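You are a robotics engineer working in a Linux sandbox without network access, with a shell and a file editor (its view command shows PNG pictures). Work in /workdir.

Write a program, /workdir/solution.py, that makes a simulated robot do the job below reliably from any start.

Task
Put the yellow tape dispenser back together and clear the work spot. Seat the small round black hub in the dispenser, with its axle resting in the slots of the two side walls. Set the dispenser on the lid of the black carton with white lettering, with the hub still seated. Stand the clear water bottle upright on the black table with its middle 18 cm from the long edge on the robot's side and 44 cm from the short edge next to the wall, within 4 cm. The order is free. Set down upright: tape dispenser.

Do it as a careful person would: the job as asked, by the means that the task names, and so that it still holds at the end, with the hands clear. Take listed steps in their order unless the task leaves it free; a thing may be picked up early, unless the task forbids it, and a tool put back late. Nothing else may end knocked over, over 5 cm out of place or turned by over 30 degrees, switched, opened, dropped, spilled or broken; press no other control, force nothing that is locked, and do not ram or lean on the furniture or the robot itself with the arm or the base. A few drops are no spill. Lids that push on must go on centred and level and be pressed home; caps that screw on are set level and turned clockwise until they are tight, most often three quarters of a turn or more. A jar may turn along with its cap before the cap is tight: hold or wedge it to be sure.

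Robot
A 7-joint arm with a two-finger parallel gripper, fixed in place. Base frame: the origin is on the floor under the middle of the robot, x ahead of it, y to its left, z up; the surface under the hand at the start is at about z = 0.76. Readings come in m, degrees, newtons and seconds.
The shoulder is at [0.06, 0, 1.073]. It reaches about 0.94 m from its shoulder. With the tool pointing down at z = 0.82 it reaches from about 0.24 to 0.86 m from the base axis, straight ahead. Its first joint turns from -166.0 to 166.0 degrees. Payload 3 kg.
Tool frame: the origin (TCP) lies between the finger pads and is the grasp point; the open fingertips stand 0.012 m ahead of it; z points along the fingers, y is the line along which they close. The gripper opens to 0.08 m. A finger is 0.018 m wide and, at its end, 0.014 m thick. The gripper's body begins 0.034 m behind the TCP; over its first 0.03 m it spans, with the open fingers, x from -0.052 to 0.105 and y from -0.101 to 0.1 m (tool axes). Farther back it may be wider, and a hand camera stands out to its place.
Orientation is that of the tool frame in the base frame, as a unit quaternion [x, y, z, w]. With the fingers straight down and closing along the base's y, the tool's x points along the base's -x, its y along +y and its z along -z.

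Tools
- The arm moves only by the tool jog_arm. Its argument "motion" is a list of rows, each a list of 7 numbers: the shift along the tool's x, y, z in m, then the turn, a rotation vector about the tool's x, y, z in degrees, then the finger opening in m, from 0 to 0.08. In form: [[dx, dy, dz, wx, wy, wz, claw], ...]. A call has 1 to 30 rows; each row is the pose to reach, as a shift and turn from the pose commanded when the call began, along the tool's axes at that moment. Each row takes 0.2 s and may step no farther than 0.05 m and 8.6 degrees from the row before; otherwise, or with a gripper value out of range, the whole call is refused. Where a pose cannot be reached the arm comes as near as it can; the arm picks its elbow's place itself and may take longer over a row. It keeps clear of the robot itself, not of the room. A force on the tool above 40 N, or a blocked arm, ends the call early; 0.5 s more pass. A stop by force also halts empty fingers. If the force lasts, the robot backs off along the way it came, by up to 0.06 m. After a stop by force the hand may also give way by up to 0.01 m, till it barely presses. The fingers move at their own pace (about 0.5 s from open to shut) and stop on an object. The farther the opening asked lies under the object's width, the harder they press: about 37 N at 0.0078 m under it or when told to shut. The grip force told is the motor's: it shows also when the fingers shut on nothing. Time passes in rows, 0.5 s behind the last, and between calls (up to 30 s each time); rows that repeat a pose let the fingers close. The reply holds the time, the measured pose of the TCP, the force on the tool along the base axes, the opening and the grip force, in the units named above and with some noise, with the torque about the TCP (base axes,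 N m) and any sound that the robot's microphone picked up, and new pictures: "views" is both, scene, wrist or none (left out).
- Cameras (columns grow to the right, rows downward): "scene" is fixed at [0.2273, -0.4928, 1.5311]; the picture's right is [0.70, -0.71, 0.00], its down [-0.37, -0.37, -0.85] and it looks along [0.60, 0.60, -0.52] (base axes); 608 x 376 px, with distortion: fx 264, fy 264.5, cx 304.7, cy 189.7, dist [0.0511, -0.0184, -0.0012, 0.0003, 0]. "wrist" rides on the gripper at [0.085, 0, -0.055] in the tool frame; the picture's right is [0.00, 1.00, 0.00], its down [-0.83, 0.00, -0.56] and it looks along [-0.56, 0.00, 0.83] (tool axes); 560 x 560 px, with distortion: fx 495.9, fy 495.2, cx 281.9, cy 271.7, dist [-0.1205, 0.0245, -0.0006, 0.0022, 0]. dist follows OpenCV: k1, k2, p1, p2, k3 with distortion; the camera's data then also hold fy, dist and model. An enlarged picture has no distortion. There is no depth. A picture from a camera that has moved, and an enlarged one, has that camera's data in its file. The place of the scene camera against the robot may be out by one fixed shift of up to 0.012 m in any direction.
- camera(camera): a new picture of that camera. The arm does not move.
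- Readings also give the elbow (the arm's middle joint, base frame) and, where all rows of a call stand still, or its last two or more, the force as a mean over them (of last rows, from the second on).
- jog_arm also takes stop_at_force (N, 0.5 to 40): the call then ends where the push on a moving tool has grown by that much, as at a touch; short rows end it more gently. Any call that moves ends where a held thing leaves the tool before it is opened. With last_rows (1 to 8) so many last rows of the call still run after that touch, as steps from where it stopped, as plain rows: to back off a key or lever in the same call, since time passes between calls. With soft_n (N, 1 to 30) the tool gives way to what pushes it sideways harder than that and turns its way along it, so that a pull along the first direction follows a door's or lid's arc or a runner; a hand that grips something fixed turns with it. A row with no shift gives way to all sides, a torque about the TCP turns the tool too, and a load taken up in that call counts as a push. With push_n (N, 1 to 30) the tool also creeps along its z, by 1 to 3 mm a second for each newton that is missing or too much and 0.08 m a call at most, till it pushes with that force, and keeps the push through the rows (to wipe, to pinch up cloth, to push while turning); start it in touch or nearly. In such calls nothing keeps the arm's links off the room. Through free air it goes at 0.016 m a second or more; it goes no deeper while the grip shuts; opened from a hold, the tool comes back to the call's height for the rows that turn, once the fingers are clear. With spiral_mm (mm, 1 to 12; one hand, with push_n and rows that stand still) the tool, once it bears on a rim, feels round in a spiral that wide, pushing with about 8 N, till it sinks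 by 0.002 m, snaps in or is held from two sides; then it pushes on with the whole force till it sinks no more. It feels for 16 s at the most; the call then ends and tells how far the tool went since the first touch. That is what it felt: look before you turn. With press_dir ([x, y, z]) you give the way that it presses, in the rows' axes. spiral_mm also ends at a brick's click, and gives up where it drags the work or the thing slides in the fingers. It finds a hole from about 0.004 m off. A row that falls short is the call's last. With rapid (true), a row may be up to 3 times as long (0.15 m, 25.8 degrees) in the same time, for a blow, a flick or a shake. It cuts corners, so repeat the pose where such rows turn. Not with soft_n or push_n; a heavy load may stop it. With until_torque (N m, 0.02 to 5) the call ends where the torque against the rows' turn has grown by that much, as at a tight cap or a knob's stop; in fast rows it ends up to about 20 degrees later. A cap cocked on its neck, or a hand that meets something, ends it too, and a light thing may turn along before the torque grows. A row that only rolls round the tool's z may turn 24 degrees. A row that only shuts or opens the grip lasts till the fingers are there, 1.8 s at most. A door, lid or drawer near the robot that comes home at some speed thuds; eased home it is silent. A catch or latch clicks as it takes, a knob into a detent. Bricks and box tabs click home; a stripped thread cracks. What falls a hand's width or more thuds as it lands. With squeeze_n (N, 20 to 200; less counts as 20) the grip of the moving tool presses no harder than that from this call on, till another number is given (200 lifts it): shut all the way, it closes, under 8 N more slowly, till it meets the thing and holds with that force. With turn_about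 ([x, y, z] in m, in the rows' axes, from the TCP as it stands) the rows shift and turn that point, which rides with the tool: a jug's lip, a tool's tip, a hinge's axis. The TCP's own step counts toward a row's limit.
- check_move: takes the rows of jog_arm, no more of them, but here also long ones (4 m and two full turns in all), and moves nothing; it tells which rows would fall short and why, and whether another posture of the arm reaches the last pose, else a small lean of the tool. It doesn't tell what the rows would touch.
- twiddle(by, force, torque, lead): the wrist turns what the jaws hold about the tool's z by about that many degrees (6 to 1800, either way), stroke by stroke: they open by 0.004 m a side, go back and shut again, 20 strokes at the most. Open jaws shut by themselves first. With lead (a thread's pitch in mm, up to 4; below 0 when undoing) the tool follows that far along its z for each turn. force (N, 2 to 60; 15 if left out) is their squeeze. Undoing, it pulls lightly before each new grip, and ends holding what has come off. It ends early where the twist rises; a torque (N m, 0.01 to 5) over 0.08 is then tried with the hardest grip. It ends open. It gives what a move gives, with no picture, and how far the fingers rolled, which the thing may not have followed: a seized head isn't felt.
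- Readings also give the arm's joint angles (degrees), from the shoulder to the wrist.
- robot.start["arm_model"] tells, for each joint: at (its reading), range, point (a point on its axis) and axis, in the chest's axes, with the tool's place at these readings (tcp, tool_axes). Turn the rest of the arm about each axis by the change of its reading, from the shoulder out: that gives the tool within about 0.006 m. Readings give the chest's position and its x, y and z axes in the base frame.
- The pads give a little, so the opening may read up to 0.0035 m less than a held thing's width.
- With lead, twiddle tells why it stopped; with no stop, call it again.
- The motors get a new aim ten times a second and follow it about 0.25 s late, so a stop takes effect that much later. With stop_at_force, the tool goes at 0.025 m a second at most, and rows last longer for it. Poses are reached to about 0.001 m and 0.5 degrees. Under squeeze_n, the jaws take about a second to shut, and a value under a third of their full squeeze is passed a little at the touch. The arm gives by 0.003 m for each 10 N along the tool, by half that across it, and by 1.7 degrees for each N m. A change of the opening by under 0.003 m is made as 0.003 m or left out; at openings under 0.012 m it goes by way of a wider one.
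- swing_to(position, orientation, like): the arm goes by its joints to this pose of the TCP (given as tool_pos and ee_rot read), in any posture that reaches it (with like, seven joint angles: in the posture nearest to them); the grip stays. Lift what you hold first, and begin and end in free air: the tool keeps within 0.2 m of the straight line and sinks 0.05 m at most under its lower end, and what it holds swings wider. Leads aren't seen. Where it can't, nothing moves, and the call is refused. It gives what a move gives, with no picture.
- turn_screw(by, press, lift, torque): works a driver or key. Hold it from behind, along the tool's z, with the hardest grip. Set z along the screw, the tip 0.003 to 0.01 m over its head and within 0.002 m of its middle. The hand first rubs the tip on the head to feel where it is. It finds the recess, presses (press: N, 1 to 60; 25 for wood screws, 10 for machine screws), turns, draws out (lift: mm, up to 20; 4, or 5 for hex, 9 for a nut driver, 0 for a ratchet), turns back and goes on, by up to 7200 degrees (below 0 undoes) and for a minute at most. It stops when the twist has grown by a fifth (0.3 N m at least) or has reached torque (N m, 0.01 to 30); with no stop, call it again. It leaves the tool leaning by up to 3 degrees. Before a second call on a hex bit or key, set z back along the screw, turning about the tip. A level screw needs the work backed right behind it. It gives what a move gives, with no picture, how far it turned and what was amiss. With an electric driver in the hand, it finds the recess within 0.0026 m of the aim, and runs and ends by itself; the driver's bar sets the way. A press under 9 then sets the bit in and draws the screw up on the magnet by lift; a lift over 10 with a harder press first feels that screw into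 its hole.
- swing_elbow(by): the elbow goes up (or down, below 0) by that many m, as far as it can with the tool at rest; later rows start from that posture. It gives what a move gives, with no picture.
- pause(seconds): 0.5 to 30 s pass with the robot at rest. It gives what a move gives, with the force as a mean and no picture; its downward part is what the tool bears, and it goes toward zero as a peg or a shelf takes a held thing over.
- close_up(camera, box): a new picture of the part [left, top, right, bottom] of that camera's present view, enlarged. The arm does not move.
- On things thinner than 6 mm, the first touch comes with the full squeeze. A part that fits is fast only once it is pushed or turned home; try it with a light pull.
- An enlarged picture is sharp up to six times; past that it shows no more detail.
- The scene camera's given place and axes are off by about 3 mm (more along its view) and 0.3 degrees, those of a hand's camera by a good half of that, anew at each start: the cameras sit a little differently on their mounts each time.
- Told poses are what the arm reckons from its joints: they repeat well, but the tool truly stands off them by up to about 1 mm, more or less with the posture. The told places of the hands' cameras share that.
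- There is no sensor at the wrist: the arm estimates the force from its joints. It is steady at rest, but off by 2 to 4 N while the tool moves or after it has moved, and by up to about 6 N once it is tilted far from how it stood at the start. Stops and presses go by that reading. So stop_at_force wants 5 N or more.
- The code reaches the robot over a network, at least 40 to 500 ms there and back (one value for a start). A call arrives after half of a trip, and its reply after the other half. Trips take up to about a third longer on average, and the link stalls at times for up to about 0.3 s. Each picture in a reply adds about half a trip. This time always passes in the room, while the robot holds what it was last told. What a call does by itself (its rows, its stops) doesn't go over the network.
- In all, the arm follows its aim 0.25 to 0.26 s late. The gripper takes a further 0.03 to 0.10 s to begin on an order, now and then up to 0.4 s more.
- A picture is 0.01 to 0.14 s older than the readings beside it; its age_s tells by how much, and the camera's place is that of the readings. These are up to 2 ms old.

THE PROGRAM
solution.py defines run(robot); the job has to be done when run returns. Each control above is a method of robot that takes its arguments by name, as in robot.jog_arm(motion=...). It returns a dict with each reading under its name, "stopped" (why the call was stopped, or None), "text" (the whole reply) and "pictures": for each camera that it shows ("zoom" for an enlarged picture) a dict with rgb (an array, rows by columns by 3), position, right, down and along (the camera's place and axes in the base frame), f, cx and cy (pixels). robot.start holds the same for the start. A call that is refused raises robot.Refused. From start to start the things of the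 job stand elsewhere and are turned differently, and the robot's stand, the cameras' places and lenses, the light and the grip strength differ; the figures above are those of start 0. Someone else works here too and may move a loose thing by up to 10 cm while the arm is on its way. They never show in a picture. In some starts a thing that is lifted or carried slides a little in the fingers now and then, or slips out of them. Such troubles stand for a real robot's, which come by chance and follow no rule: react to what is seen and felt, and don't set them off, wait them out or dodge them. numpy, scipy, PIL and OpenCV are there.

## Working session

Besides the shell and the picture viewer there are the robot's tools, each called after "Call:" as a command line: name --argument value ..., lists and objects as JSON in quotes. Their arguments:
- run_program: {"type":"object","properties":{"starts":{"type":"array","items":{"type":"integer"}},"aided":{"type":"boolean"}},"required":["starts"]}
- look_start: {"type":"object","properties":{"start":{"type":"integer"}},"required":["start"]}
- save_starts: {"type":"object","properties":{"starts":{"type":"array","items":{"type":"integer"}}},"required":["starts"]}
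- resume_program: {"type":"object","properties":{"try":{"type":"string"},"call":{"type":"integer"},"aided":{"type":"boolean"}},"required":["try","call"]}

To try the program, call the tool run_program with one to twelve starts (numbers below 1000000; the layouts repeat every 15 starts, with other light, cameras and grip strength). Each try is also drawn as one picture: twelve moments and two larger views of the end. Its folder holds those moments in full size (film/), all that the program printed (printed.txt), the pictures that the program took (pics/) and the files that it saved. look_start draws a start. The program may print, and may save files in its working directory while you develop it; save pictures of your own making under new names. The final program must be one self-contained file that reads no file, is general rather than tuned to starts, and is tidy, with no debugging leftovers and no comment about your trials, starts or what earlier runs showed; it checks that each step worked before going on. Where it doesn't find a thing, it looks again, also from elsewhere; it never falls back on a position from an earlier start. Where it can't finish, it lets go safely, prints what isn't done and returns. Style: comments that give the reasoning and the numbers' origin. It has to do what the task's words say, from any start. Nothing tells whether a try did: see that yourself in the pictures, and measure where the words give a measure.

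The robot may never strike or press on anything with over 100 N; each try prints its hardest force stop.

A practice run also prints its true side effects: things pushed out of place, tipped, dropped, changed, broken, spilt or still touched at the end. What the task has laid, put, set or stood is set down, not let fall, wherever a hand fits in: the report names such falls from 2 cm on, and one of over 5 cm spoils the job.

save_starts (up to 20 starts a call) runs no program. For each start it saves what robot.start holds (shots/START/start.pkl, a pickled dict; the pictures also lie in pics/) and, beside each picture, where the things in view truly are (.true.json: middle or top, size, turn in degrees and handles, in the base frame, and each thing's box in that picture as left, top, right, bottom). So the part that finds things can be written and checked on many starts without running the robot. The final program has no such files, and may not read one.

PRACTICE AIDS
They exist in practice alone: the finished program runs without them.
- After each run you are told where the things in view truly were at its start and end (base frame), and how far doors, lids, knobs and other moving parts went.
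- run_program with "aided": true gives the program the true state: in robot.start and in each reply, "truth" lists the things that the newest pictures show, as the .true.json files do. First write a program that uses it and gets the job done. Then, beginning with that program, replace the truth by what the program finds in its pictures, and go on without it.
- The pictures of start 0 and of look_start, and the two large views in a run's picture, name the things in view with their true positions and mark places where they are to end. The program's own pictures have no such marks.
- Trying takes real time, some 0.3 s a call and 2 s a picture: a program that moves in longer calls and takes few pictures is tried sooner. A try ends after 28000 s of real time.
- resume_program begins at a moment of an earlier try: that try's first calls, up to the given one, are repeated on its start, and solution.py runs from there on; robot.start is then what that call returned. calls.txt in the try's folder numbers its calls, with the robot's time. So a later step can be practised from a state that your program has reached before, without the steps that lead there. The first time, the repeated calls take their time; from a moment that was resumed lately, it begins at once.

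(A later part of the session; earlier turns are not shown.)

```bash
cd /workdir; cat src/10_geom.py src/20_vision.py | head -c 29000
```

```text
"""Seats the hub in the tape dispenser, sets the dispenser on the carton and stands the bottle at its place.

Everything is found with the hand camera, by fitting measured outlines of the things to edges in the
pictures. The job is a loop of looking and doing the next thing that is missing, so the look that follows
a step also checks it, and a thing that has slipped or been moved is simply found and taken again.
Lengths are in metres and angles in degrees, in the robot's base frame unless another is named.
"""
from functools import partial
from itertools import product

import cv2
import numpy as np
from scipy.ndimage import map_coordinates
from scipy.signal import fftconvolve
from scipy.spatial.transform import Rotation

MM = 0.001
X, Y, Z = np.eye(3)
TABLE_Z = 0.76          # height of the surface, as given with the robot
TABLE_WIDTH = 0.77      # measured, as are the sizes of the things below
BOTTLE_GOAL = (0.18, 0.44)  # from the near long edge and from the short edge at the wall


class Setback(Exception):
    """A step did not work; the job looks at the scene anew and goes on from what it finds."""


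# ---------------------------------------------------------------- geometry

def unit(v):
    return v / (np.linalg.norm(v, axis=-1, keepdims=True) + 1e-12)


def turn(axis, degrees):
    return Rotation.from_rotvec(unit(np.asarray(axis, float)) * np.radians(degrees)).as_matrix()


def heading(degrees):
    return turn(Z, degrees)[:, 0]


def bearing(v):
    return np.degrees(np.arctan2(v[1], v[0]))


def angle(a, b):
    return np.degrees(np.arccos(np.clip(unit(a) @ unit(b), -1, 1)))


def axes_from(z, x):
    """Right-handed axes with this z, and with x as near to the given one as it can be."""
    z = unit(z)
    x = unit(x - (x @ z) * z)
    return np.c_[x, np.cross(z, x), z]


def grid(*ranges):
    return np.stack(np.meshgrid(*ranges, indexing="ij"), -1).astype(float)


def ring(count):
    a = np.linspace(0, 2 * np.pi, count, endpoint=False)
    return np.c_[np.cos(a), np.sin(a), 0 * a]


class Pose:
    """A frame. Called with points in its own axes, it gives them in the outer ones."""

    def __init__(self, at, axes=np.eye(3)):
        self.at, self.axes = np.array(at, float), axes
        self.x, self.y, self.z = axes.T

    def __call__(self, points):
        return np.asarray(points) @ self.axes.T + self.at

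    def __matmul__(self, inner):
        return Pose(self(inner.at), self.axes @ inner.axes)

    def local(self, points):
        return (points - self.at) @ self.axes

    def inverse(self):
        return Pose(-self.at @ self.axes, self.axes.T)

    def shifted(self, shift):
        return Pose(self.at + shift, self.axes)

    def twisted(self, twist):
        """Shifted by twist[:3], and turned about its own origin by the vector twist[3:]."""
        return Pose(self.at + twist[:3], Rotation.from_rotvec(twist[3:]).as_matrix() @ self.axes)

    def twist_to(self, other):
        return np.r_[other.at - self.at, Rotation.from_matrix(other.axes @ self.axes.T).as_rotvec()]

    def near(self, other, metres, degrees):
        twist = self.twist_to(other)
        return np.linalg.norm(twist[:3]) < metres and np.degrees(np.linalg.norm(twist[3:])) < degrees


# ---------------------------------------------------------------- pictures

# The colour measures are ratios or wide margins, so the light's cast does not matter.
CHANNELS = {
    "light": lambda r, g, b: (r + g + b) / 3,
    "grey": lambda r, g, b: np.log((r + g + b) / 3 + 8),
    "yellow": lambda r, g, b: np.clip(np.minimum(r, g) - 1.2 * b, 0, None),
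    "pure yellow": lambda r, g, b: (np.minimum(r / 0.8, g / 0.6) - 2 * b) / (np.maximum(r / 0.8, g / 0.6) + 25),
    "purple": lambda r, g, b: np.clip(100 * np.log((np.minimum(r, b) + 8) / (np.maximum(g, 0.6 * r) + 8)), 0, 40),
    "red": lambda r, g, b: np.log((r + 8) / (np.maximum(g, b) + 8)),
    "bluish": lambda r, g, b: np.log((b + 8) / ((r + g) / 2 + 8)),
    "coloured": lambda r, g, b: np.log((np.max([r, g, b], 0) + 8) / (np.min([r, g, b], 0) + 8)),
}
# Corners of a finger, from its pad outward and from the tip back to the gripper's body.
FINGER = MM * np.array([(x, y, z) for x in (-12, 12) for y, z in ((-1, 14), (17, 14), (-1, -34), (34, -34))])


class Picture:
    """A picture of the hand camera, with the parts that the fingers cover marked as hidden."""

    def __init__(self, data, tool, gap, mount_error):
        self.rgb = np.asarray(data["rgb"], np.float32)
        self.tool = tool
        self.camera = Pose(data["position"], np.c_[data["right"], data["down"], data["along"]])
        self.f = data["f"]
        self.lens = np.array([[self.f, 0, data["cx"]], [0, data.get("fy", self.f), data["cy"]], [0, 0, 1]])
        self.distortion = np.array(data.get("dist", np.zeros(5)), float)
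        self.channels = {}
        self.correct(mount_error)
        self.hidden = np.pad(np.zeros(np.subtract(self.rgb.shape[:2], 4), np.uint8), 2, constant_values=1)
        for side in (1, -1):
            self.paint(self.hidden, tool((FINGER + gap / 2 * Y) * [1, side, 1]))

    def correct(self, mount_error):
        """Moves the camera by a twist given in the tool's axes."""
        self.camera = self.camera.twisted((mount_error.reshape(2, 3) @ self.tool.axes.T).ravel())
        self.eye = self.camera.at

    def channel(self, name, blur=0.8):
        if (name, blur) not in self.channels:
            self.channels[name, blur] = CHANNELS[name](*cv2.split(cv2.GaussianBlur(self.rgb, (0, 0), blur)))
        return self.channels[name, blur]

    def pixels(self, points):
        local = self.camera.local(points)
        # The lens model holds only near the field of view; points beyond are kept outside the picture.
        x, y = np.moveaxis(np.clip(local[..., :2] / np.maximum(local[..., 2:], 1e-4), -0.9, 0.9), -1, 0)
        k1, k2, p1, p2, k3 = self.distortion
        r = x * x + y * y
        radial = 1 + r * (k1 + r * (k2 + r * k3))
        bent = np.stack([x * radial + 2 * p1 * x * y + p2 * (r + 2 * x * x),
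                         y * radial + 2 * p2 * x * y + p1 * (r + 2 * y * y)], -1)
        return bent * np.diag(self.lens)[:2] + self.lens[:2, 2]

    def rays(self, pixels):
        flat = cv2.undistortPoints(np.reshape(pixels, (-1, 1, 2)).astype(float), self.lens, self.distortion)
        return unit(np.insert(flat.reshape(np.shape(pixels)), 2, 1, -1) @ self.camera.axes.T)

    def on_plane(self, pixels, height):
        rays = self.rays(pixels)
        return self.eye + rays * (height - self.eye[2]) / np.minimum(rays[..., 2:], -0.05)

    def sample(self, image, points):
        """The image's values at these points in the room, and whether they are in view."""
        where = np.moveaxis(self.pixels(points)[..., ::-1], -1, 0)
        return map_coordinates(image, where, order=1), map_coordinates(self.hidden, where, order=0, cval=1) == 0

    def paint(self, mask, corners):
        """Fills the outline of a convex body into a mask of any resolution."""
        pixels = self.pixels(corners) * len(mask) / len(self.rgb)
        cv2.fillConvexPoly(mask, cv2.convexHull((16 * pixels).astype(np.int32)), 1, shift=4)

    def blobs(self, mask, least):
        """Pixel lists of a mask's connected parts, the largest first."""
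        _, labels, stats, _ = cv2.connectedComponentsWithStats((mask & (self.hidden == 0)).astype(np.uint8))
        areas = stats[1:, cv2.CC_STAT_AREA]
        return [np.argwhere(labels == k + 1)[:, ::-1] for k in np.argsort(-areas)[:25] if areas[k] >= least]

    def edges(self, model, points, normals, reach):
        """For each model point: the way along its normal to the strongest edge within reach,
        whether there is such an edge, and whether the point is in view."""
        steps = np.linspace(-1, 1, 25)[:, None] * (reach + 2.5 * self.pixel_size(points))
        profile, seen = self.sample(self.channel(model.channel), points + steps[..., None] * normals)
        slope = signed(profile[:-4] - profile[4:], model.falls) / (profile.mean(0) + 8)
        peak, each = slope.argmax(0), np.arange(len(points))
        inner = np.clip(peak, 1, len(slope) - 2)
        before, at, after = (slope[inner + k, each] for k in (-1, 0, 1))
        fraction = 0.5 * (before - after) / np.minimum(before - 2 * at + after, -1e-6)
        way = steps[inner + 2, each] + np.clip(fraction, -1, 1) * (steps[1] - steps[0])
        seen = seen.all(0)
        return way, seen & (peak == inner) & (at > model.contrast), seen

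    def pixel_size(self, points):
        return np.linalg.norm(points - self.eye, axis=-1) / self.f


def signed(drop, falls):
    """An edge's strength, given whether its channel is to fall (1), rise (-1) or do either (0)."""
    return np.where(falls == 0, np.abs(drop), falls * drop)


def outline(model, pose, picture):
    points, normals = model.edges(pose.local(picture.eye))
    return pose(points), normals @ pose.axes.T


def slack(xy=0.0, z=0.0, tilt=0.0, yaw=0.0):
    """How far a fit may stray from its first guess (metres and degrees, one sigma, base axes)."""
    return np.r_[xy, xy, z, np.radians([tilt, tilt, yaw])] + 1e-6


def fit(model, guess, pictures, loose, reaches, mount_loose=slack()):
    """Draws the model's outline onto the edges in the pictures (Gauss-Newton, with a search that
    narrows through the reaches, in mm). Gives the pose, the share of the outline in view that lies
    on an edge, and the error of the camera's mount, as far as that was left loose."""
    pose, mount = guess, np.zeros(6)
    stiffness = 1 / np.r_[loose, mount_loose] ** 2
    for reach in reaches:
        normal_matrix, pull = np.diag(stiffness), -stiffness * np.r_[guess.twist_to(pose), mount]
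        hits = in_view = 0
        for picture in pictures:
            points, normals = outline(model, pose, picture)
            way, found, seen = picture.edges(model, points, normals, reach * MM)
            noise = 0.3 * MM + picture.pixel_size(points)
            weight = found / (noise ** 2 + (way * noise / (noise + reach * MM / 4)) ** 2 * 4)
            rows = np.c_[normals, np.cross(points - pose.at, normals), -normals @ picture.tool.axes,
                         -np.cross(points - picture.eye, normals) @ picture.tool.axes]
            normal_matrix += rows.T @ (rows * weight[:, None])
            pull += rows.T @ (weight * way)
            hits, in_view = hits + (found & (np.abs(way) < 1.3 * noise)).sum(), in_view + seen.sum()
        step = np.linalg.solve(normal_matrix, pull)
        pose, mount = pose.twisted(step[:6]), mount + step[6:]
        for picture in pictures:
            picture.correct(step[6:])
    return pose, hits / max(in_view, 30), mount


def best_of(fits, least_share):
    """The pose of the fit with the largest share, or None if none has enough."""
    pose, share, *_ = max(fits, key=lambda result: result[1], default=(None, 0))
    return pose if share > least_share else None


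def line_edges(corners, eye, spacing):
    """Points along straight edges (pairs of corners), with their normals across the line of sight."""
    counts = np.maximum(1, np.linalg.norm(corners[:, 1] - corners[:, 0], axis=1) // spacing).astype(int)
    share = np.concatenate([(np.arange(n) + 0.5) / n for n in counts])[:, None]
    start, end = np.repeat(corners, counts, 0).swapaxes(0, 1)
    return start + share * (end - start), unit(np.cross(start - eye, end - eye))


def hull_edges(corners, eye, spacing):
    """The same for the outline of a convex body, with the normals pointing outward."""
    seen = (corners - eye) @ axes_from(corners.mean(0) - eye, np.array([0.3, 0.5, 0.8]))
    hull = cv2.convexHull(np.float32(seen[:, :2] / seen[:, 2:]), clockwise=True, returnPoints=False)
    return line_edges(corners[np.c_[hull, np.roll(hull, -1)]], eye, spacing)


# ---------------------------------------------------------------- the dispenser

def mirrored(points):
    return MM * np.array([(u, side * v, z) for u, v, z in points for side in (1, -1)])


class Dispenser:
    """Frame: origin under the middle of the base, x toward the cutter, z up. The shape was
    measured from outlines in many views: convex parts, each the hull of balls of 3 mm radius."""
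    channel, falls, contrast = "yellow", 1, 0.2
    ROUNDING = 3 * MM
    WALL = MM * np.array([(u, side, z) for u, v, z in (
        (-95.3, 23.5, 57.8), (-88.5, 29.2, 69.4), (-81.6, 28.6, 75.6), (-69.4, 26.3, 81.7),
        (-54.9, 24.8, 84.1), (-35.7, 25.0, 82.2), (-14.8, 24.7, 79.0), (4.7, 24.9, 74.5),
        (25.6, 26.3, 67.8), (-86.9, 32.1, 56.9)) for side in (v, 18)])
    PARTS = [
        WALL, WALL * [1, -1, 1],
        mirrored([(-103.7, 27.2, 5.7), (-96.6, 35.2, 5.1), (-91.6, 37.9, 5.4), (96.7, 37.9, 5.2),
                  (100.9, 35.5, 5.0)]),                                                      # foot
        mirrored([(-100.8, 25.0, 8.7), (-94.0, 31.9, 8.0), (-87.8, 34.5, 7.9), (97.4, 36.9, 8.7),
                  (100.1, 35.9, 7.6), (98.7, 28.3, 48.0), (-94.7, 25.5, 59.4), (-88.0, 31.4, 59.5),
                  (56.8, 28.4, 56.4), (25.3, 25.7, 67.8)]),                                  # body
        mirrored([(65.1, 27.4, 57.4), (96.0, 27.6, 50.3), (82.3, 16.7, 96.6), (93.9, 17.2, 93.9)]),
        mirrored([(83.8, 18.7, 95.6), (98.6, 19.3, 95.9), (86.0, 19.5, 102.1), (98.4, 19.4, 102.0)]),
    ]
    FOOT = mirrored([(-104, 41, 0), (104, 41, 0)])
    MIDDLE = 45 * MM * Z
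    SEAT = MM * np.array([-33.4, 0, 72.5])      # middle of the hub with its axle down in the slots
    TOPPLED = 98    # how far it has tipped when it lies on one of its tapering sides

    @classmethod
    def edges(cls, eye):
        sides = [hull_edges(part, eye, 3 * MM) for part in cls.PARTS]
        points, normals = (np.vstack(column) for column in zip(*sides))
        points += cls.ROUNDING * normals
        # A point is on the outline of the whole if it lies inside no rounded part's cone of sight.
        outer = np.all([((points - eye) @ faces.T).max(1) > 0.99 * cls.ROUNDING for _, faces in sides], 0)
        return points[outer], normals[outer]


def tipped(side, degrees):
    """The dispenser's pose in its own frame after tipping about one long edge of its foot."""
    edge = Pose(41 * MM * side * Y)
    return edge @ Pose(np.zeros(3), turn(X, -side * degrees)) @ edge.inverse()


def match_dispenser(picture, blob, resting):
    """Tries each resting pose on a yellow blob, sliding it until the centroids meet.
    Gives the poses with the overlap of their outlines, the best first."""
    shrink = 4
    in_view = picture.hidden[::shrink, ::shrink] == 0
    target = np.zeros(picture.hidden.shape, np.uint8)
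    target[blob[:, 1], blob[:, 0]] = 1
    cv2.drawContours(target, cv2.findContours(target, cv2.RETR_EXTERNAL, cv2.CHAIN_APPROX_SIMPLE)[0], -1, 1, -1)
    target = (target[::shrink, ::shrink] > 0) & in_view
    matches = []
    for pose in resting:
        middle = pose(Dispenser.MIDDLE)
        aim = picture.on_plane(shrink * np.argwhere(target).mean(0)[::-1], middle[2])
        for _ in range(4):
            pose = pose.shifted(aim - middle)
            drawn = np.zeros(target.shape, np.uint8)
            for part in Dispenser.PARTS:
                picture.paint(drawn, pose(part))
            drawn = (drawn > 0) & in_view
            if not drawn.any():
                break
            middle = picture.on_plane(shrink * np.argwhere(drawn).mean(0)[::-1], middle[2])
        matches.append(((drawn & target).sum() / (drawn | target).sum(), pose))
    return sorted(matches, key=lambda match: -match[0])


def spot_dispenser(pictures, bases):
    """The dispenser's pose, or None. It is one of the bases, shifted and turned on the level."""
    resting = [Pose(np.zeros(3), turn(Z, yaw)) @ base for base in bases for yaw in range(0, 360, 15)]
    blobs = []
    for picture in pictures:
        # Pale highlights cut through the yellow, so narrow gaps are closed.
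        yellow = cv2.morphologyEx(np.uint8(picture.channel("pure yellow") > 0.3), cv2.MORPH_CLOSE, np.ones((17, 17)))
        blobs += [(picture, blob) for blob in picture.blobs(yellow > 0, 1200)[:2]]
    fits = [fit(Dispenser, guess, [picture], slack(xy=0.03, z=MM, yaw=20), (14, 10, 6, 4, 2, 2))
            for picture, blob in sorted(blobs, key=lambda pair: -len(pair[1]))[:3]
            for overlap, guess in match_dispenser(picture, blob, resting)[:5] if overlap > 0.6]
    return best_of(fits, 0.6)


# ---------------------------------------------------------------- the hub

class Hub:
    """Frame: origin in the middle, z along the axle."""
    RADIUS = 37.5 * MM
    BODY = np.vstack([ring(24) * 40 * MM + side * 15 * MM * Z for side in (1, -1)])
    # Lying, it rests on one end of the axle and on the rim. After a fall it may also lie level, and lower.
    LYING_HEIGHT, LYING_TILT, LEVEL_HEIGHT = 21.2 * MM, 12.8, 6 * MM


class HubFace:
    """The circles on the face of the hub that is turned to the eye. For each: radius, height, number of
    points, and whether the picture gets darker (1) or lighter (-1) outward or may do either (0).
    Without that last, one circle passes for its neighbour."""
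    channel, contrast = "light", 0.03

    def __init__(self, *circles):
        counts = [circle[2] for circle in circles]
        self.radius, self.height, _, self.falls = np.repeat(circles, counts, 0).T
        self.spokes = np.vstack([ring(count) for count in counts])

    def edges(self, eye):
        side = np.sign(eye[2])
        points = MM * (self.radius[:, None] * self.spokes + side * self.height[:, None] * Z)
        return points, side * unit(np.cross(np.cross(Z, self.spokes), eye - points))


# Both faces show the rim, a boss and the axle's end; only one has an inner ring as well.
HUB_CIRCLES = (36.9, 13.45, 72, 0), (32.95, 13.45, 72, -1), (7.1, 15.05, 24, 0), (2.85, 21.5, 12, 0)
PLAIN_FACE = HubFace(*HUB_CIRCLES)
RINGED_FACE = HubFace(*HUB_CIRCLES, (22.1, 9.45, 48, 1), (19.95, 9.45, 48, -1))


def shifts_within(*spans):
    """Shifts up to these spans (mm) along x, y and z, closer together than the hub's circles."""
    return MM * grid(*(np.arange(-span, span + 0.1, 1.5) for span in spans)).reshape(-1, 3)


def face_fits(face, picture, guesses, shifts, loose):
    """The circles lie too close together for a fit to find them from afar, so each guess is first
    tried at each shift; the best few are then fitted, and the first guess always."""
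    tried = []
    for guess in guesses:
        points, normals = (column[::2] for column in outline(face, guess, picture))
        grey = picture.channel("grey", max(0.8, round(0.6 * MM / picture.pixel_size(guess.at), 1)))
        (inner, seen_in), (outer, seen_out) = (picture.sample(grey, points + shifts[:, None] + way * normals)
                                               for way in (-0.8 * MM, 0.8 * MM))
        score = (np.clip(signed(inner - outer, face.falls[::2]), -0.2, 0.2) * seen_in * seen_out).sum(1)
        tried.append((score.max(), guess.shifted(shifts[score.argmax()])))
    tried[1:] = sorted(tried[1:], key=lambda pair: -pair[0])[:3]
    return [fit(face, guess, [picture], loose, (1.5, 1.2, 0.8, 0.6)) for _, guess in tried]


def match_hub(picture, guesses, shifts, loose, least_share):
    """The hub's pose, or None. The plain face has fewer circles to tell it from other round things,
    so more of them have to fit."""
    return (best_of(face_fits(RINGED_FACE, picture, guesses, shifts, loose), least_share)
            or best_of(face_fits(PLAIN_FACE, picture, guesses, shifts, loose), least_share + 0.1))


def dark_discs(pictures, middle, span, roundness):
    """Places on the table, within span of the middle, that are darker over the hub's width than all
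    round it; the best first. A hub that lies level shines like the table, so edges along its rim
    may count too, by the weight given; rolls of tape then score as well."""
    cell = 3 * MM
    ground = grid(*(np.arange(m - span, m + span, cell) for m in middle[:2]), [TABLE_Z + 0.028])[:, :, 0]
    disc = cv2.getStructuringElement(cv2.MORPH_ELLIPSE, (21, 21)).astype(np.float32)
    around = np.round(ring(8)[:, :2] * 0.055 / cell).astype(int)
    # Directions are complex numbers; squared, they are the same for rising and falling edges.
    spokes = grid(*[cell * np.arange(-14, 15)] * 2) @ [1, 1j]
    rim = (np.abs(np.abs(spokes) - 36 * MM) < cell) * np.exp(-2j * np.angle(spokes))
    total, count = np.zeros((2, *ground.shape[:2]))
    for picture in pictures:
        grey, seen = picture.sample(picture.channel("grey"), ground)
        colour = picture.sample(picture.channel("coloured"), ground)[0]
        inside, tint, whole = (cv2.filter2D(np.float32(image), -1, disc / disc.sum()) for image in (grey, colour, seen))
        smooth = cv2.blur(np.where(seen, grey, inside), (5, 5))
        # The second darkest side counts, as the hub's shadow or a neighbour may darken one.
        darker = np.sort([np.roll(smooth, step, (0, 1)) for step in around], 0)[1] - inside
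        slope = np.stack(np.gradient(grey), -1) @ [1, 1j]
        edged = fftconvolve(slope ** 2 / (np.abs(slope) ** 2 + 0.03 ** 2), rim / np.abs(rim).sum(), "same").real
        total += np.where(whole > 0.97, (np.minimum(darker, 0.6) + roundness * edged) * (tint < 0.3), 0)
        count += whole > 0.97
    score = np.float32(total / (count + 0.3))
    peaks = (score == cv2.dilate(score, disc.astype(np.uint8))) & (score > 0.08)
    return ground[peaks][np.argsort(-score[peaks])]


def spot_lying_hub(picture, place):
    """The pose of a hub that lies at about this place in a close picture, or None."""
    level, tilted = (np.r_[place[:2], TABLE_Z + height] for height in (Hub.LEVEL_HEIGHT, Hub.LYING_HEIGHT))
    guesses = [Pose(level)] + [Pose(tilted, turn(heading(a), Hub.LYING_TILT)) for a in range(0, 360, 30)]
    return match_hub(picture, guesses, shifts_within(18, 18, 0), slack(xy=0.01, z=0.3 * MM, tilt=5), 0.6)


def spot_standing_hub(picture, place):
    """The same for a hub that stands on its rim, with a face turned more or less to the camera."""
    at = np.r_[place[:2], TABLE_Z + Hub.RADIUS]
    facing = bearing(picture.eye - at)
    guesses = [Pose(at, axes_from(heading(facing + a), Z)) for a in range(-55, 56, 5)]
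    return match_hub(picture, guesses, shifts_within(21, 21, 0), slack(xy=0.01, z=0.5 * MM, tilt=1, yaw=5), 0.7)


def spot_hub_in(picture, dispenser):
    """The pose of a hub between the dispenser's walls, or None. If its axle has missed the slots, it
    rests on the walls' tops, 9 to 18 mm higher. Either way no yellow shows through its upper half."""
    hide_dispenser(picture)
    seated = Pose(dispenser(Dispenser.SEAT), axes_from(dispenser.y, Z))
    on_walls = [seated.shifted(MM * (along * dispenser.x + 13.5 * Z)) for along in range(-30, 31, 12)]
    searches = ([seated], shifts_within(3, 0, 3)), (on_walls, shifts_within(6, 0, 4.5))
    upper_half = MM * grid((-12, 0, 12), [0], (14, 22, 30)).reshape(-1, 3) @ dispenser.axes.T
    fits = [(hub, share) for face, (guesses, shifts) in product((RINGED_FACE, PLAIN_FACE), searches)
            for hub, share, _ in face_fits(face, picture, guesses, shifts @ dispenser.axes.T, slack(MM, MM, 2, 2))
            if picture.sample(picture.hidden, hub.at + upper_half)[1].mean() > 0.8]
    return best_of(fits, 0.6)


def hide_dispenser(picture):
    """Only bright yellow is hidden, with its pale highlights: the hub mirrors the walls in a dim yellow."""
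    yellow = cv2.morphologyEx(np.uint8(picture.channel("yellow") > 35), cv2.MORPH_CLOSE, np.ones((13, 13)))
    picture.hidden |= cv2.dilate(yellow, np.ones((3, 3)))


# ---------------------------------------------------------------- the carton

def rectangle(x0, x1, y0, y1):
    corners = MM * np.array([(x0, y0, 0), (x1, y0, 0), (x1, y1, 0), (x0, y1, 0)])
    return np.stack([corners, np.roll(corners, -1, 0)], 1)


class Lid:
    """Frame: origin in the middle of the carton's lid, x from the lettering to the printed cake.
    The lid is black but for the lettering, the cake's two tiers and a white strip along one edge."""
    channel, falls, contrast = "light", 0, 0.08
    HALF = np.array([0.145, 0.1375])
    CAKE_MIDDLE, CAKE_AREA = 56 * MM * X, 8900 * MM ** 2
    LINES = np.vstack([rectangle(-145, 145, -137.5, 137.5), rectangle(-145, 145, -137.5, -118)[2:3],
                       rectangle(35, 93, -55, 55)[::2], rectangle(0, 35, -36, 36)[[0, 2, 3]],
                       rectangle(93, 99, -77, 77)[1:2]])
    # Points that are bright (1) or dark (0): the tiers, the strip, and the black beside each.
    PATCHES = [(MM * grid(x, y, [0]).reshape(-1, 3), value) for x, y, value in (
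        ((10, 25), (-25, 0, 25), 1), ((45, 65, 85), (-45, 0, 45), 1), (range(-120, 121, 40), (-128,), 1),
        ((-15, 15), (-90, -55, 55, 90), 0), ((50, 75, 120), (-95, 95), 0), (range(-120, 121, 40), (-106, 112), 0))]

    @classmethod
    def edges(cls, eye):
        return line_edges(cls.LINES, eye, 6 * MM)


def lid_guesses(picture):
    """Takes each bright blob for the cake: its size then tells about how far away it is, and the
    rest of the print, tried at each heading, tells whether it is the cake."""
    for level in (120, 170):
        bright = np.float32(picture.channel("light") > level)
        for blob in picture.blobs(cv2.morphologyEx(bright, cv2.MORPH_OPEN, np.ones((7, 7))) > 0, 800):
            shape = picture.on_plane(cv2.convexHull(blob.astype(np.int32))[:, 0], picture.eye[2] - 1)
            moments = cv2.moments(np.float32(shape[:, :2]))
            area = max(moments["m00"], 1e-6)
            to_cake = np.r_[np.array([moments["m10"], moments["m01"]]) / area - picture.eye[:2], -1]
            for scale in (0.94, 0.97, 1, 1.03, 1.06):
                cake = picture.eye + scale * np.sqrt(Lid.CAKE_AREA / area) * to_cake
                if TABLE_Z < cake[2] < TABLE_Z + 0.45:
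                    guesses = [Pose(cake, turn(Z, a)) @ Pose(-Lid.CAKE_MIDDLE) for a in range(0, 360, 4)]
                    agree = 0
                    for patch, value in Lid.PATCHES:
                        got, seen = picture.sample(bright, np.array([guess(patch) for guess in guesses]))
                        agree += np.where(seen, np.abs(got - value) < 0.5, 0.5).mean(1) / len(Lid.PATCHES)
                    if agree.max() > 0.75:
                        yield guesses[np.flatnonzero(agree == agree.max())[(agree == agree.max()).sum() // 2]]


def spot_lid(pictures):
    """The lid's pose, or None."""
    fits = [fit(Lid, guess, [picture], slack(xy=0.03, z=0.03, yaw=8), (12, 10, 8, 5, 3, 2, 2))
            for picture in pictures for guess in lid_guesses(picture)]
    return best_of(fits, 0.7)


# ---------------------------------------------------------------- the bottle

class Bottle:
    """The bottle is clear, so it is known by its purple cap and the purple band on its label.
    Frame: origin in the middle of the cap, z up the bottle."""
    channel, falls, contrast = "purple", 1, 0.3
    RADIUS, TO_BAND, TO_FOOT = 30 * MM, 143 * MM, 232 * MM
    CAP = np.vstack([ring(40) * 15.4 * MM + side * 6.6 * MM * Z for side in (1, -1)])

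    @classmethod
    def edges(cls, eye):
        points, normals = hull_edges(cls.CAP, eye, 2 * MM)
        shown = (eye[2] > 0) | (normals[:, 2] > -0.7)   # from the foot's side, the neck hides the far rim
        return points[shown], normals[shown]


def spot_bottle(pictures):
    """Takes each purple blob for the cap of a standing bottle and, with another blob as the band,
    of a lying one. The cap's size in the picture fits only the true one. Gives the pose, or None."""
    fits = []
    for picture in pictures:
        spots = [blob.mean(0) for blob in picture.blobs(picture.channel("purple") > 17, 80)[:6]]
        low = [picture.on_plane(spot, TABLE_Z + Bottle.RADIUS) for spot in spots]
        guesses = [Pose(picture.on_plane(spot, TABLE_Z + Bottle.TO_FOOT)) for spot in spots]
        guesses += [Pose(cap, axes_from(cap - band, Z)) for cap in low for band in low
                    if abs(np.linalg.norm(cap - band) - Bottle.TO_BAND) < 0.03]
        fits += [fit(Bottle, guess, [picture], slack(xy=5 * MM, z=0.5 * MM), (3, 2, 1)) for guess in guesses]
    return best_of(fits, 0.7)


# ---------------------------------------------------------------- bucket and table

BUCKET_RADIUS, BUCKET_RIM, BUCKET_TOP = 0.145, TABLE_Z + 0.265, TABLE_Z + 0.30
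CELL = 4 * MM
GROUND = grid(np.arange(-0.3, 1.2, CELL), np.arange(-1.1, 1.1, CELL), [TABLE_Z])[:, :, 0]


def steps_in(pictures, name, height, least):
    """Lays one channel of the pictures onto a level plane. Gives the points where it steps by more
    than least from cell to cell, and the way in which it rises. Edges at other heights fall
    apart between the pictures, edges at this height add up."""
    points, rises = [], []
    for picture in pictures:
        values, seen = picture.sample(picture.channel(name), GROUND + (height - TABLE_Z) * Z)
        slope = np.stack(np.gradient
```

```bash
cd /workdir; cat src/10_geom.py src/20_vision.py | tail -c +28900; cat src/30_arm.py
```

```text
e.sample(picture.channel(name), GROUND + (height - TABLE_Z) * Z)
        slope = np.stack(np.gradient(np.where(seen, values, np.nan)), -1)
        steep = np.linalg.norm(slope, axis=-1) > least
        points.append(GROUND[steep][:, :2])
        rises.append(unit(slope[steep]))
    return np.vstack(points), np.vstack(rises)


def spot_bucket(pictures):
    """The middle of the red bucket: the point that its rim's edges face from a radius away."""
    points, rises = steps_in(pictures, "red", BUCKET_RIM, 0.3)
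    bins = [np.r_[line, np.inf] - CELL / 2 for line in (GROUND[:, 0, 0], GROUND[0, :, 1])]
    votes = cv2.GaussianBlur(np.histogram2d(*(points + BUCKET_RADIUS * rises).T, bins)[0], (0, 0), 3)
    return GROUND[np.unravel_index(votes.argmax(), votes.shape)] if votes.max() > 1.5 else None


def spot_near_edge(pictures):
    """The table is a shade bluer than floor and walls. Of all pairs of lines a table's width apart,
    its long edges are the one where that shade sets in and ends. Gives a frame on the near edge,
    with x across the table."""
    points, rises = steps_in(pictures, "bluish", TABLE_Z, 0.02)
    best, width = (0, None), round(TABLE_WIDTH / CELL)
    for degrees in np.arange(-90, 90, 0.4):
        across = heading(degrees)[:2]
        along = rises @ across
        votes = np.bincount(np.clip(points @ across / CELL + 0.5, 0, 400).astype(int),
                            np.sign(along) * (np.abs(along) > 0.9), 401)
        votes = np.convolve(votes, (0.5, 1, 0.5), "same")
        score = votes[25:150] - np.convolve(votes, (1, 1, 1), "same")[25 + width:150 + width] / 3
        if score.max() > best[0]:
            best = score.max(), Pose(TABLE_Z * Z + (25 + score.argmax()) * CELL * heading(degrees), turn(Z, degrees))
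    return best[1] if best[0] > 300 else None


def spot_wall_end(pictures, edge):
    """Follows a band just inside the near edge to where the dark table gives way to the bright,
    warm wall. Gives the y of that end in the edge's frame, or None."""
    ys = np.arange(-1.2, 1.2, 2 * MM)
    band = edge(grid(np.arange(0.01, 0.07, 0.005), ys, [0])[:, :, 0])
    best = (3, None)
    for side in (1, -1):
        votes = 0
        for picture in pictures:
            (inner, seen_in), (outer, seen_out) = (
                picture.sample(picture.channel("bluish"), band + way * side * 6 * MM * edge.y) for way in (-1, 1))
            dark, bright = (picture.sample(picture.channel("grey"), band + way * side * 6 * MM * edge.y)[0]
                            for way in (-1, 1))
            plain = picture.sample(picture.channel("red"), band + side * 6 * MM * edge.y)[0] < 0.35
            votes = votes + (seen_in & seen_out & plain & (inner - outer > 0.1) & (bright - dark > 0.15)).sum(0)
        votes = np.convolve(votes * (side * ys > 0), np.ones(5) / 5, "same")
        if votes.max() > best[0]:
            best = votes.max(), ys[votes > 0.9 * votes.max()].mean()
    return best[1]


def bare_ground(pictures):
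    """For each cell of GROUND, how far it is to anything that lies on the table. A cell is bare if
    some picture shows it grey and even; things hide other cells from each side, but always their own."""
    bare = np.zeros(GROUND.shape[:2], bool)
    for picture in pictures:
        grey = picture.channel("grey")
        even = np.abs(grey - np.log(cv2.medianBlur(np.uint8(picture.rgb.mean(2)), 21) + 8.0)) < 0.25
        plain = even & (picture.channel("coloured") < 0.35) & (grey < np.log(190))
        value, seen = picture.sample(cv2.erode(np.float32(plain), np.ones((5, 5))), GROUND)
        bare |= seen & (value > 0.5)
    return cv2.distanceTransform(bare.astype(np.uint8), cv2.DIST_L2, 5) * CELL


# ---------------------------------------------------------------- the arm's reach and room

# Links and joint ranges, from robot.start["arm_model"]. The joints turn about z, y, z, y, z, y, z.
SHOULDER = np.array([0.06, 0, 1.073])
UPPER_ARM, FOREARM, HAND = np.array([[0.0825, 0, 0.316], [-0.0825, 0, 0.384], [-0.088, 0, 0.207]])
LOWEST, HIGHEST = np.array([[-164, -99, -164, 6, -164, -33, -209], [164, 99, 164, 174, 164, 179, 119]])
LONGEST_SPAN = 0.714    # shoulder to wrist, 5 mm short of the straight arm
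FOLDED = np.array([-20, 0, 95, 0, 117])     # joints 2 to 6 with the hand high above the table
CAMERA = Pose([0.085, 0, -0.055], axes_from(np.array([-0.564, 0, 0.826]), Y))
OPEN = 0.08
# Balls (x, y, z, radius) that cover fingers, body, camera and flange, in the tool frame.
HAND_BALLS = MM * np.array(
    [(0, y, 0, 13) for y in (-47, 47)] + [(0, y, -22, 15) for y in (-54, 54)]
    + [(0, y, -64, 34) for y in (-74, -37, 0, 37, 74)] + [(0, y, -92, 36) for y in (-60, 60)]
    + [(-40, 0, -58, 26), (90, 0, -62, 30), (0, 0, -125, 55), (0, 0, -175, 58), (0, 0, -225, 62)])
NO_LOAD = np.zeros((0, 4))


def joint_turns(axis, degrees):
    cos, sin = np.cos(np.radians(degrees)), np.sin(np.radians(degrees))
    i, j = (axis + 1) % 3, (axis + 2) % 3
    turns = np.zeros(np.shape(degrees) + (3, 3))
    turns[..., axis, axis], turns[..., i, i], turns[..., j, j] = 1, cos, cos
    turns[..., j, i], turns[..., i, j] = sin, -sin
    return turns


def forward(joints):
    """Elbow, wrist, tool point and tool axes for one set of joint angles or many."""
    j1, j2, j3, j4, j5, j6, j7 = np.transpose(joints)
    upper = joint_turns(2, j1) @ joint_turns(1, j2) @ joint_turns(2, j3)
    fore = upper @ joint_turns(1, j4)
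    hand = fore @ joint_turns(2, j5) @ joint_turns(1, j6)
    elbow = SHOULDER + upper @ UPPER_ARM
    wrist = elbow + fore @ FOREARM
    return elbow, wrist, wrist + hand @ HAND, hand @ joint_turns(2, j7)


def postures(tool):
    """All sets of joint angles that give this tool pose. With the last joint chosen, the wrist's
    place is fixed; its distance gives the elbow's angle, and the rest follows in closed form."""
    j7 = np.arange(LOWEST[6] + 5, HIGHEST[6] - 4, 1.5)
    hand = tool.axes @ joint_turns(2, -j7)
    to_wrist = tool.at - hand @ HAND - SHOULDER
    span = np.linalg.norm(to_wrist, axis=1)
    a, b = np.linalg.norm(UPPER_ARM), np.linalg.norm(FOREARM)
    j4 = np.degrees(np.arccos(np.clip((span ** 2 - a * a - b * b) / (2 * a * b), -1, 1))
                    + np.arctan2(UPPER_ARM[0], UPPER_ARM[2]) - np.arctan2(FOREARM[0], FOREARM[2]))
    in_fore = joint_turns(1, -j4) @ UPPER_ARM + FOREARM
    in_hand = np.einsum("nji,nj->ni", hand, to_wrist)
    sine = -in_hand[:, 1] / in_fore[:, 0]
    possible = (span < LONGEST_SPAN) & (span > 0.22) & (np.abs(sine) < 1)
    j7, j4, hand, in_fore, in_hand, sine = (v[possible] for v in (j7, j4, hand, in_fore, in_hand, sine))
    found = []
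    for j5 in (np.arcsin(sine), np.copysign(np.pi, sine) - np.arcsin(sine)):
        j6 = np.arctan2(in_fore[:, 0] * np.cos(j5), in_fore[:, 2]) - np.arctan2(in_hand[:, 0], in_hand[:, 2])
        j5, j6 = np.degrees(j5), (np.degrees(j6) + 90) % 360 - 90
        upper = hand @ joint_turns(1, -j6) @ joint_turns(2, -j5) @ joint_turns(1, -j4)
        for side in (1, -1):
            shoulder = np.degrees([np.arctan2(side * upper[:, 1, 2], side * upper[:, 0, 2]),
                                   side * np.arccos(np.clip(upper[:, 2, 2], -1, 1)),
                                   np.arctan2(side * upper[:, 2, 1], -side * upper[:, 2, 0])])
            found.append(np.c_[shoulder.T, j4, j5, j6, j7])
    found = np.vstack(found)
    # Leaning far back, the upper arm would meet the camera pole on the stand.
    return found[((found > LOWEST + 4) & (found < HIGHEST - 4)).all(1) & (found[:, 1] > -50)]


def within_span(tool):
    """A quick test that rules out most poses beyond the arm's reach."""
    return np.linalg.norm(tool(-HAND[2] * Z) - SHOULDER) < LONGEST_SPAN + abs(HAND[0])


def strain(joints):
    """How awkward postures are: twisted, near a joint's stop, stretched or with the wrist folded over."""
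    room = np.minimum(joints - LOWEST, HIGHEST - joints)
    return ((joints[:, 2] / 60) ** 2 + (joints[:, 4] / 90) ** 2 + (np.clip(20 - room, 0, None) ** 2).sum(1) / 200
            + (np.clip(55 - joints[:, 3], 0, None) / 18) ** 2 + np.clip(15 - joints[:, 5], 0, None) / 15)


class Room:
    """What the arm keeps clear of: upright blocks with rounded corners, by name."""

    def __init__(self):
        self.blocks = {}
        self.put("table", Pose(TABLE_Z * Z), half=(9, 9))

    def put(self, name, top, half=(0, 0), radius=0.0):
        self.blocks[name] = top, np.array(half), radius

    def distance(self, points, skip=()):
        least = np.full(points.shape[:-1], np.inf)
        for name, (top, half, radius) in self.blocks.items():
            if name not in skip:
                local = top.local(points)
                out = np.abs(local[..., :2]) - half
                side = np.linalg.norm(np.maximum(out, 0), axis=-1) + np.minimum(out.max(-1), 0) - radius
                least = np.minimum(least, np.hypot(np.maximum(side, 0), np.maximum(local[..., 2], 0))
                                   + np.minimum(np.maximum(side, local[..., 2]), 0))
        return least

    def clearance(self, joints, skip=(), load=NO_LOAD):
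        """The least gap between the room and the arm with its load, for each posture."""
        elbow, wrist, tool, axes = forward(np.atleast_2d(joints))
        balls = np.vstack([HAND_BALLS, load])
        hand = tool[:, None] + balls[:, :3] @ axes.swapaxes(1, 2)
        forearm = elbow[:, None] + np.linspace(0, 1, 6)[:, None] * (wrist - elbow)[:, None]
        return np.minimum((self.distance(hand, skip) - balls[:, 3]).min(1),
                          (self.distance(forearm, skip) - (0.10, 0.10, 0.085, 0.085, 0.09, 0.085)).min(1))

    def reach(self, tool, skip=(), load=NO_LOAD, near=None):
        """The easiest clear posture for a tool pose and its cost; (None, inf) if there is none."""
        joints = postures(tool)
        cost = strain(joints) + (0 if near is None else (((joints - near) / 25) ** 2).sum(1))
        best = np.argsort(cost)[:60]
        gap = self.clearance(joints[best], skip, load)
        cost = np.where(gap > 0, cost[best] + np.clip(0.025 - gap, 0, None) * 60, np.inf)
        if not np.isfinite(cost).any():
            return None, np.inf
        return joints[best[cost.argmin()]], cost.min()

    def follow(self, path, skip, joints):
        """The worst cost along a path of tool poses that the arm takes without changing posture."""
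        worst = 0
        for tool in path:
            before = joints
            joints, _ = self.reach(tool, skip, near=before)
            if joints is not None and abs(joints[1]) < 6:
                # With the upper arm upright, joints 1 and 3 share an axis and only their sum counts.
                joints = joints + (joints[2] - before[2]) * np.array([1, 0, -1, 0, 0, 0, 0])
            if joints is None or np.abs(joints - before).max() > 40:
                return np.inf
            worst = max(worst, strain(joints[None])[0])
        return worst

    def route(self, start, end, load):
        """Postures that lead from start to end, folded as far as it takes to keep 3 cm of room, or
        as much as there is at the ends. None if even the best way would touch something."""
        ends = np.array([start, end])
        folded = np.c_[ends[:, 0], [FOLDED] * 2, ends[:, 6]]
        wanted = min(0.03, *self.clearance(ends, load=load) - 3 * MM)
        best = (min(wanted, 0), None)
        for shares in sorted(grid(*[(0, 0.3, 0.6, 1)] * 2).reshape(-1, 2), key=sum):
            route = [start, *(ends + shares[:, None] * (folded - ends)), end]
            gap = self.clearance(np.vstack([np.linspace(a, b, 25) for a, b in zip(route, route[1:])]), load=load).min()
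            if gap >= wanted:
                return route
            if gap > best[0]:
                best = gap, route
        return best[1]


def between(start, end, metres, degrees):
    """Poses on the straight way to the end, no farther apart than this."""
    twist = start.twist_to(end)
    count = int(np.ceil(max(np.linalg.norm(twist[:3]) / metres, np.degrees(np.linalg.norm(twist[3:])) / degrees, 1)))
    return [start.twisted(twist * k / count) for k in range(1, count + 1)]


def view_of(target, azimuth, tilt, distance):
    """The tool pose that makes the camera look at the target, tilted so far from straight down."""
    sight = np.sin(np.radians(tilt)) * heading(azimuth) - np.cos(np.radians(tilt)) * Z
    return Pose(target - distance * sight, axes_from(sight, heading(azimuth + 90))) @ CAMERA.inverse()


class Arm:
    """The robot's calls, in terms of poses in the base frame."""

    def __init__(self, robot, room):
        self.robot, self.room = robot, room
        self.opening, self.mount_error = OPEN, np.zeros(6)
        self.load, self.load_width = NO_LOAD, None
        self.setbacks = 0
        self.note(robot.start)

    def note(self, reply):
        self.tool = Pose(reply["tool_pos"], Rotation.from_quat(reply["ee_rot"]).as_matrix())
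        self.joints, self.gap = np.array(reply["joint angles"], float), reply["finger_gap"]
        self.force = np.array(reply["ft_force"], float)
        if self.load_width and (self.gap < 0.6 * self.load_width or "left the tool" in (reply.get("stopped") or "")):
            self.load, self.load_width = NO_LOAD, None
            raise Setback("what was held has slipped out of the fingers")
        return reply

    def call(self, control, **arguments):
        try:
            return self.note(control(**arguments))
        except self.robot.Refused as refusal:
            raise Setback(f"a move was refused: {refusal}") from None

    def rest(self):
        """The arm trails its aim, and creeps the last millimetre only after a call has ended."""
        self.call(self.robot.pause, seconds=0.5)

    def look(self):
        """A picture at rest, with the readings of the same moment."""
        reply = self.call(self.robot.jog_arm, motion=[[0, 0, 0, 0, 0, 0, float(self.opening)]], views="wrist")
        return Picture(reply["pictures"]["wrist"], self.tool, self.gap, self.mount_error)

    def jog(self, poses, openings=None, **options):
        """One row for each pose; tells whether the motion was stopped."""
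        openings = [self.opening] * len(poses) if openings is None else openings
        for first in range(0, len(poses), 30):
            rows = []
            for pose, self.opening in zip(poses[first:first + 30], openings[first:]):
                step = self.tool.inverse() @ pose
                rows.append([*step.at.tolist(), *Rotation.from_matrix(step.axes).as_rotvec(degrees=True).tolist(),
                             float(self.opening)])
            if self.call(self.robot.jog_arm, motion=rows, **options)["stopped"]:
                return True
        return False

    def glide(self, *poses, step=0.025):
        """Straight through the poses, in free air."""
        path = [pose for start, end in zip((self.tool, *poses), poses) for pose in between(start, end, step, 7)]
        if self.jog(path) or not self.tool.near(poses[-1], 0.012, 4):
            self.rest()
            raise Setback("the arm did not get where it was sent")

    def settle(self, pose):
        self.glide(pose)
        for _ in range(3):
            self.rest()
            if self.tool.near(pose, 0.4 * MM, 0.4):
                break
            self.jog([pose])

    def feel(self, pose, force, near):
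        """Slowly toward the pose; tells whether something was touched. The force is estimated from the
        joints and can stop the arm for nothing, so a stop farther off than near has to happen twice."""
        for _ in range(4):
            before = self.tool
            touched = self.jog(between(self.tool, pose, 3 * MM, 2), stop_at_force=force)
            self.rest()
            if not touched or self.tool.near(pose, near, 5) or self.tool.near(before, 1.5 * MM, 5):
                break
        return touched

    def spread(self, opening):
        self.load, self.load_width = NO_LOAD, None
        steps = np.arange(self.gap, opening, 4 * MM)[1:] if self.opening == 0 else []
        self.jog([self.tool] * (len(steps) + 2), [*steps, opening, opening])

    def clasp(self, squeeze, narrowest, widest):
        """Shuts the fingers, and checks by the gap that they hold what they were meant to."""
        self.jog([self.tool] * 6, [0] * 6, squeeze_n=squeeze)
        self.rest()
        if not narrowest < self.gap < widest:
            raise Setback(f"the fingers closed to {self.gap / MM:.0f} mm")
        self.load_width = self.gap

    def swing(self, joints):
        """In short legs, so that the robot's own path stays the one that was checked."""
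        start = self.joints
        legs = int(np.ceil(np.abs((joints - start) / (50, 35, 50, 40, 70, 50, 110)).max()))
        for leg in range(1, legs + 1):
            aim = start + (joints - start) * leg / legs
            _, _, at, axes = forward(aim)
            stopped = self.call(self.robot.swing_to, position=at.tolist(), like=aim.tolist(),
                                orientation=Rotation.from_matrix(axes).as_quat().tolist())["stopped"]
            if stopped:
                raise Setback(f"a swing was stopped: {stopped}")

    def travel(self, tool, joints=None):
        """By the joints to a tool pose. A hand that is hemmed in rises straight up first."""
        if joints is None:
            joints, _ = self.room.reach(tool, load=self.load)
        if joints is None:
            raise Setback("no clear posture reaches the pose")
        route = self.room.route(self.joints, joints, self.load)
        if route is None:
            self.glide(self.tool.shifted(0.1 * Z))
            route = self.room.route(self.joints, joints, self.load)
        if route is None:
            raise Setback("no clear way leads to the pose")
        for before, aim in zip(route, route[1:]):
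            if np.abs(aim - before).max() > 0.5:
                self.swing(aim)

    def view(self, target, distance, azimuth=None, tilt=25):
        """A picture of the target from as near to the wished place as the arm comes easily."""
        azimuth = bearing(target - SHOULDER) if azimuth is None else azimuth
        azimuth += (0, 20, -20)[self.setbacks % 3]      # what one view has missed, another may show
        best = (np.inf, None, None)
        changes = [(abs(a) / 15 + abs(t) / 10 + (d - 1) * 8, a, t, d)
                   for a in (0, 20, -20, 45, -45, 75, -75) for t in (0, 12, 24, -12) for d in (1, 1.2, 1.5, 2)]
        for change, a, t, d in sorted(changes):
            if change < best[0]:
                tool = view_of(target, azimuth + a, tilt + t, distance * d)
                joints, cost = self.room.reach(tool, load=self.load)
                if cost + change < best[0]:
                    best = cost + change, tool, joints
        if best[1] is None:
            raise Setback("the camera can't be brought to look there")
        self.travel(*best[1:])
        return self.look()
```

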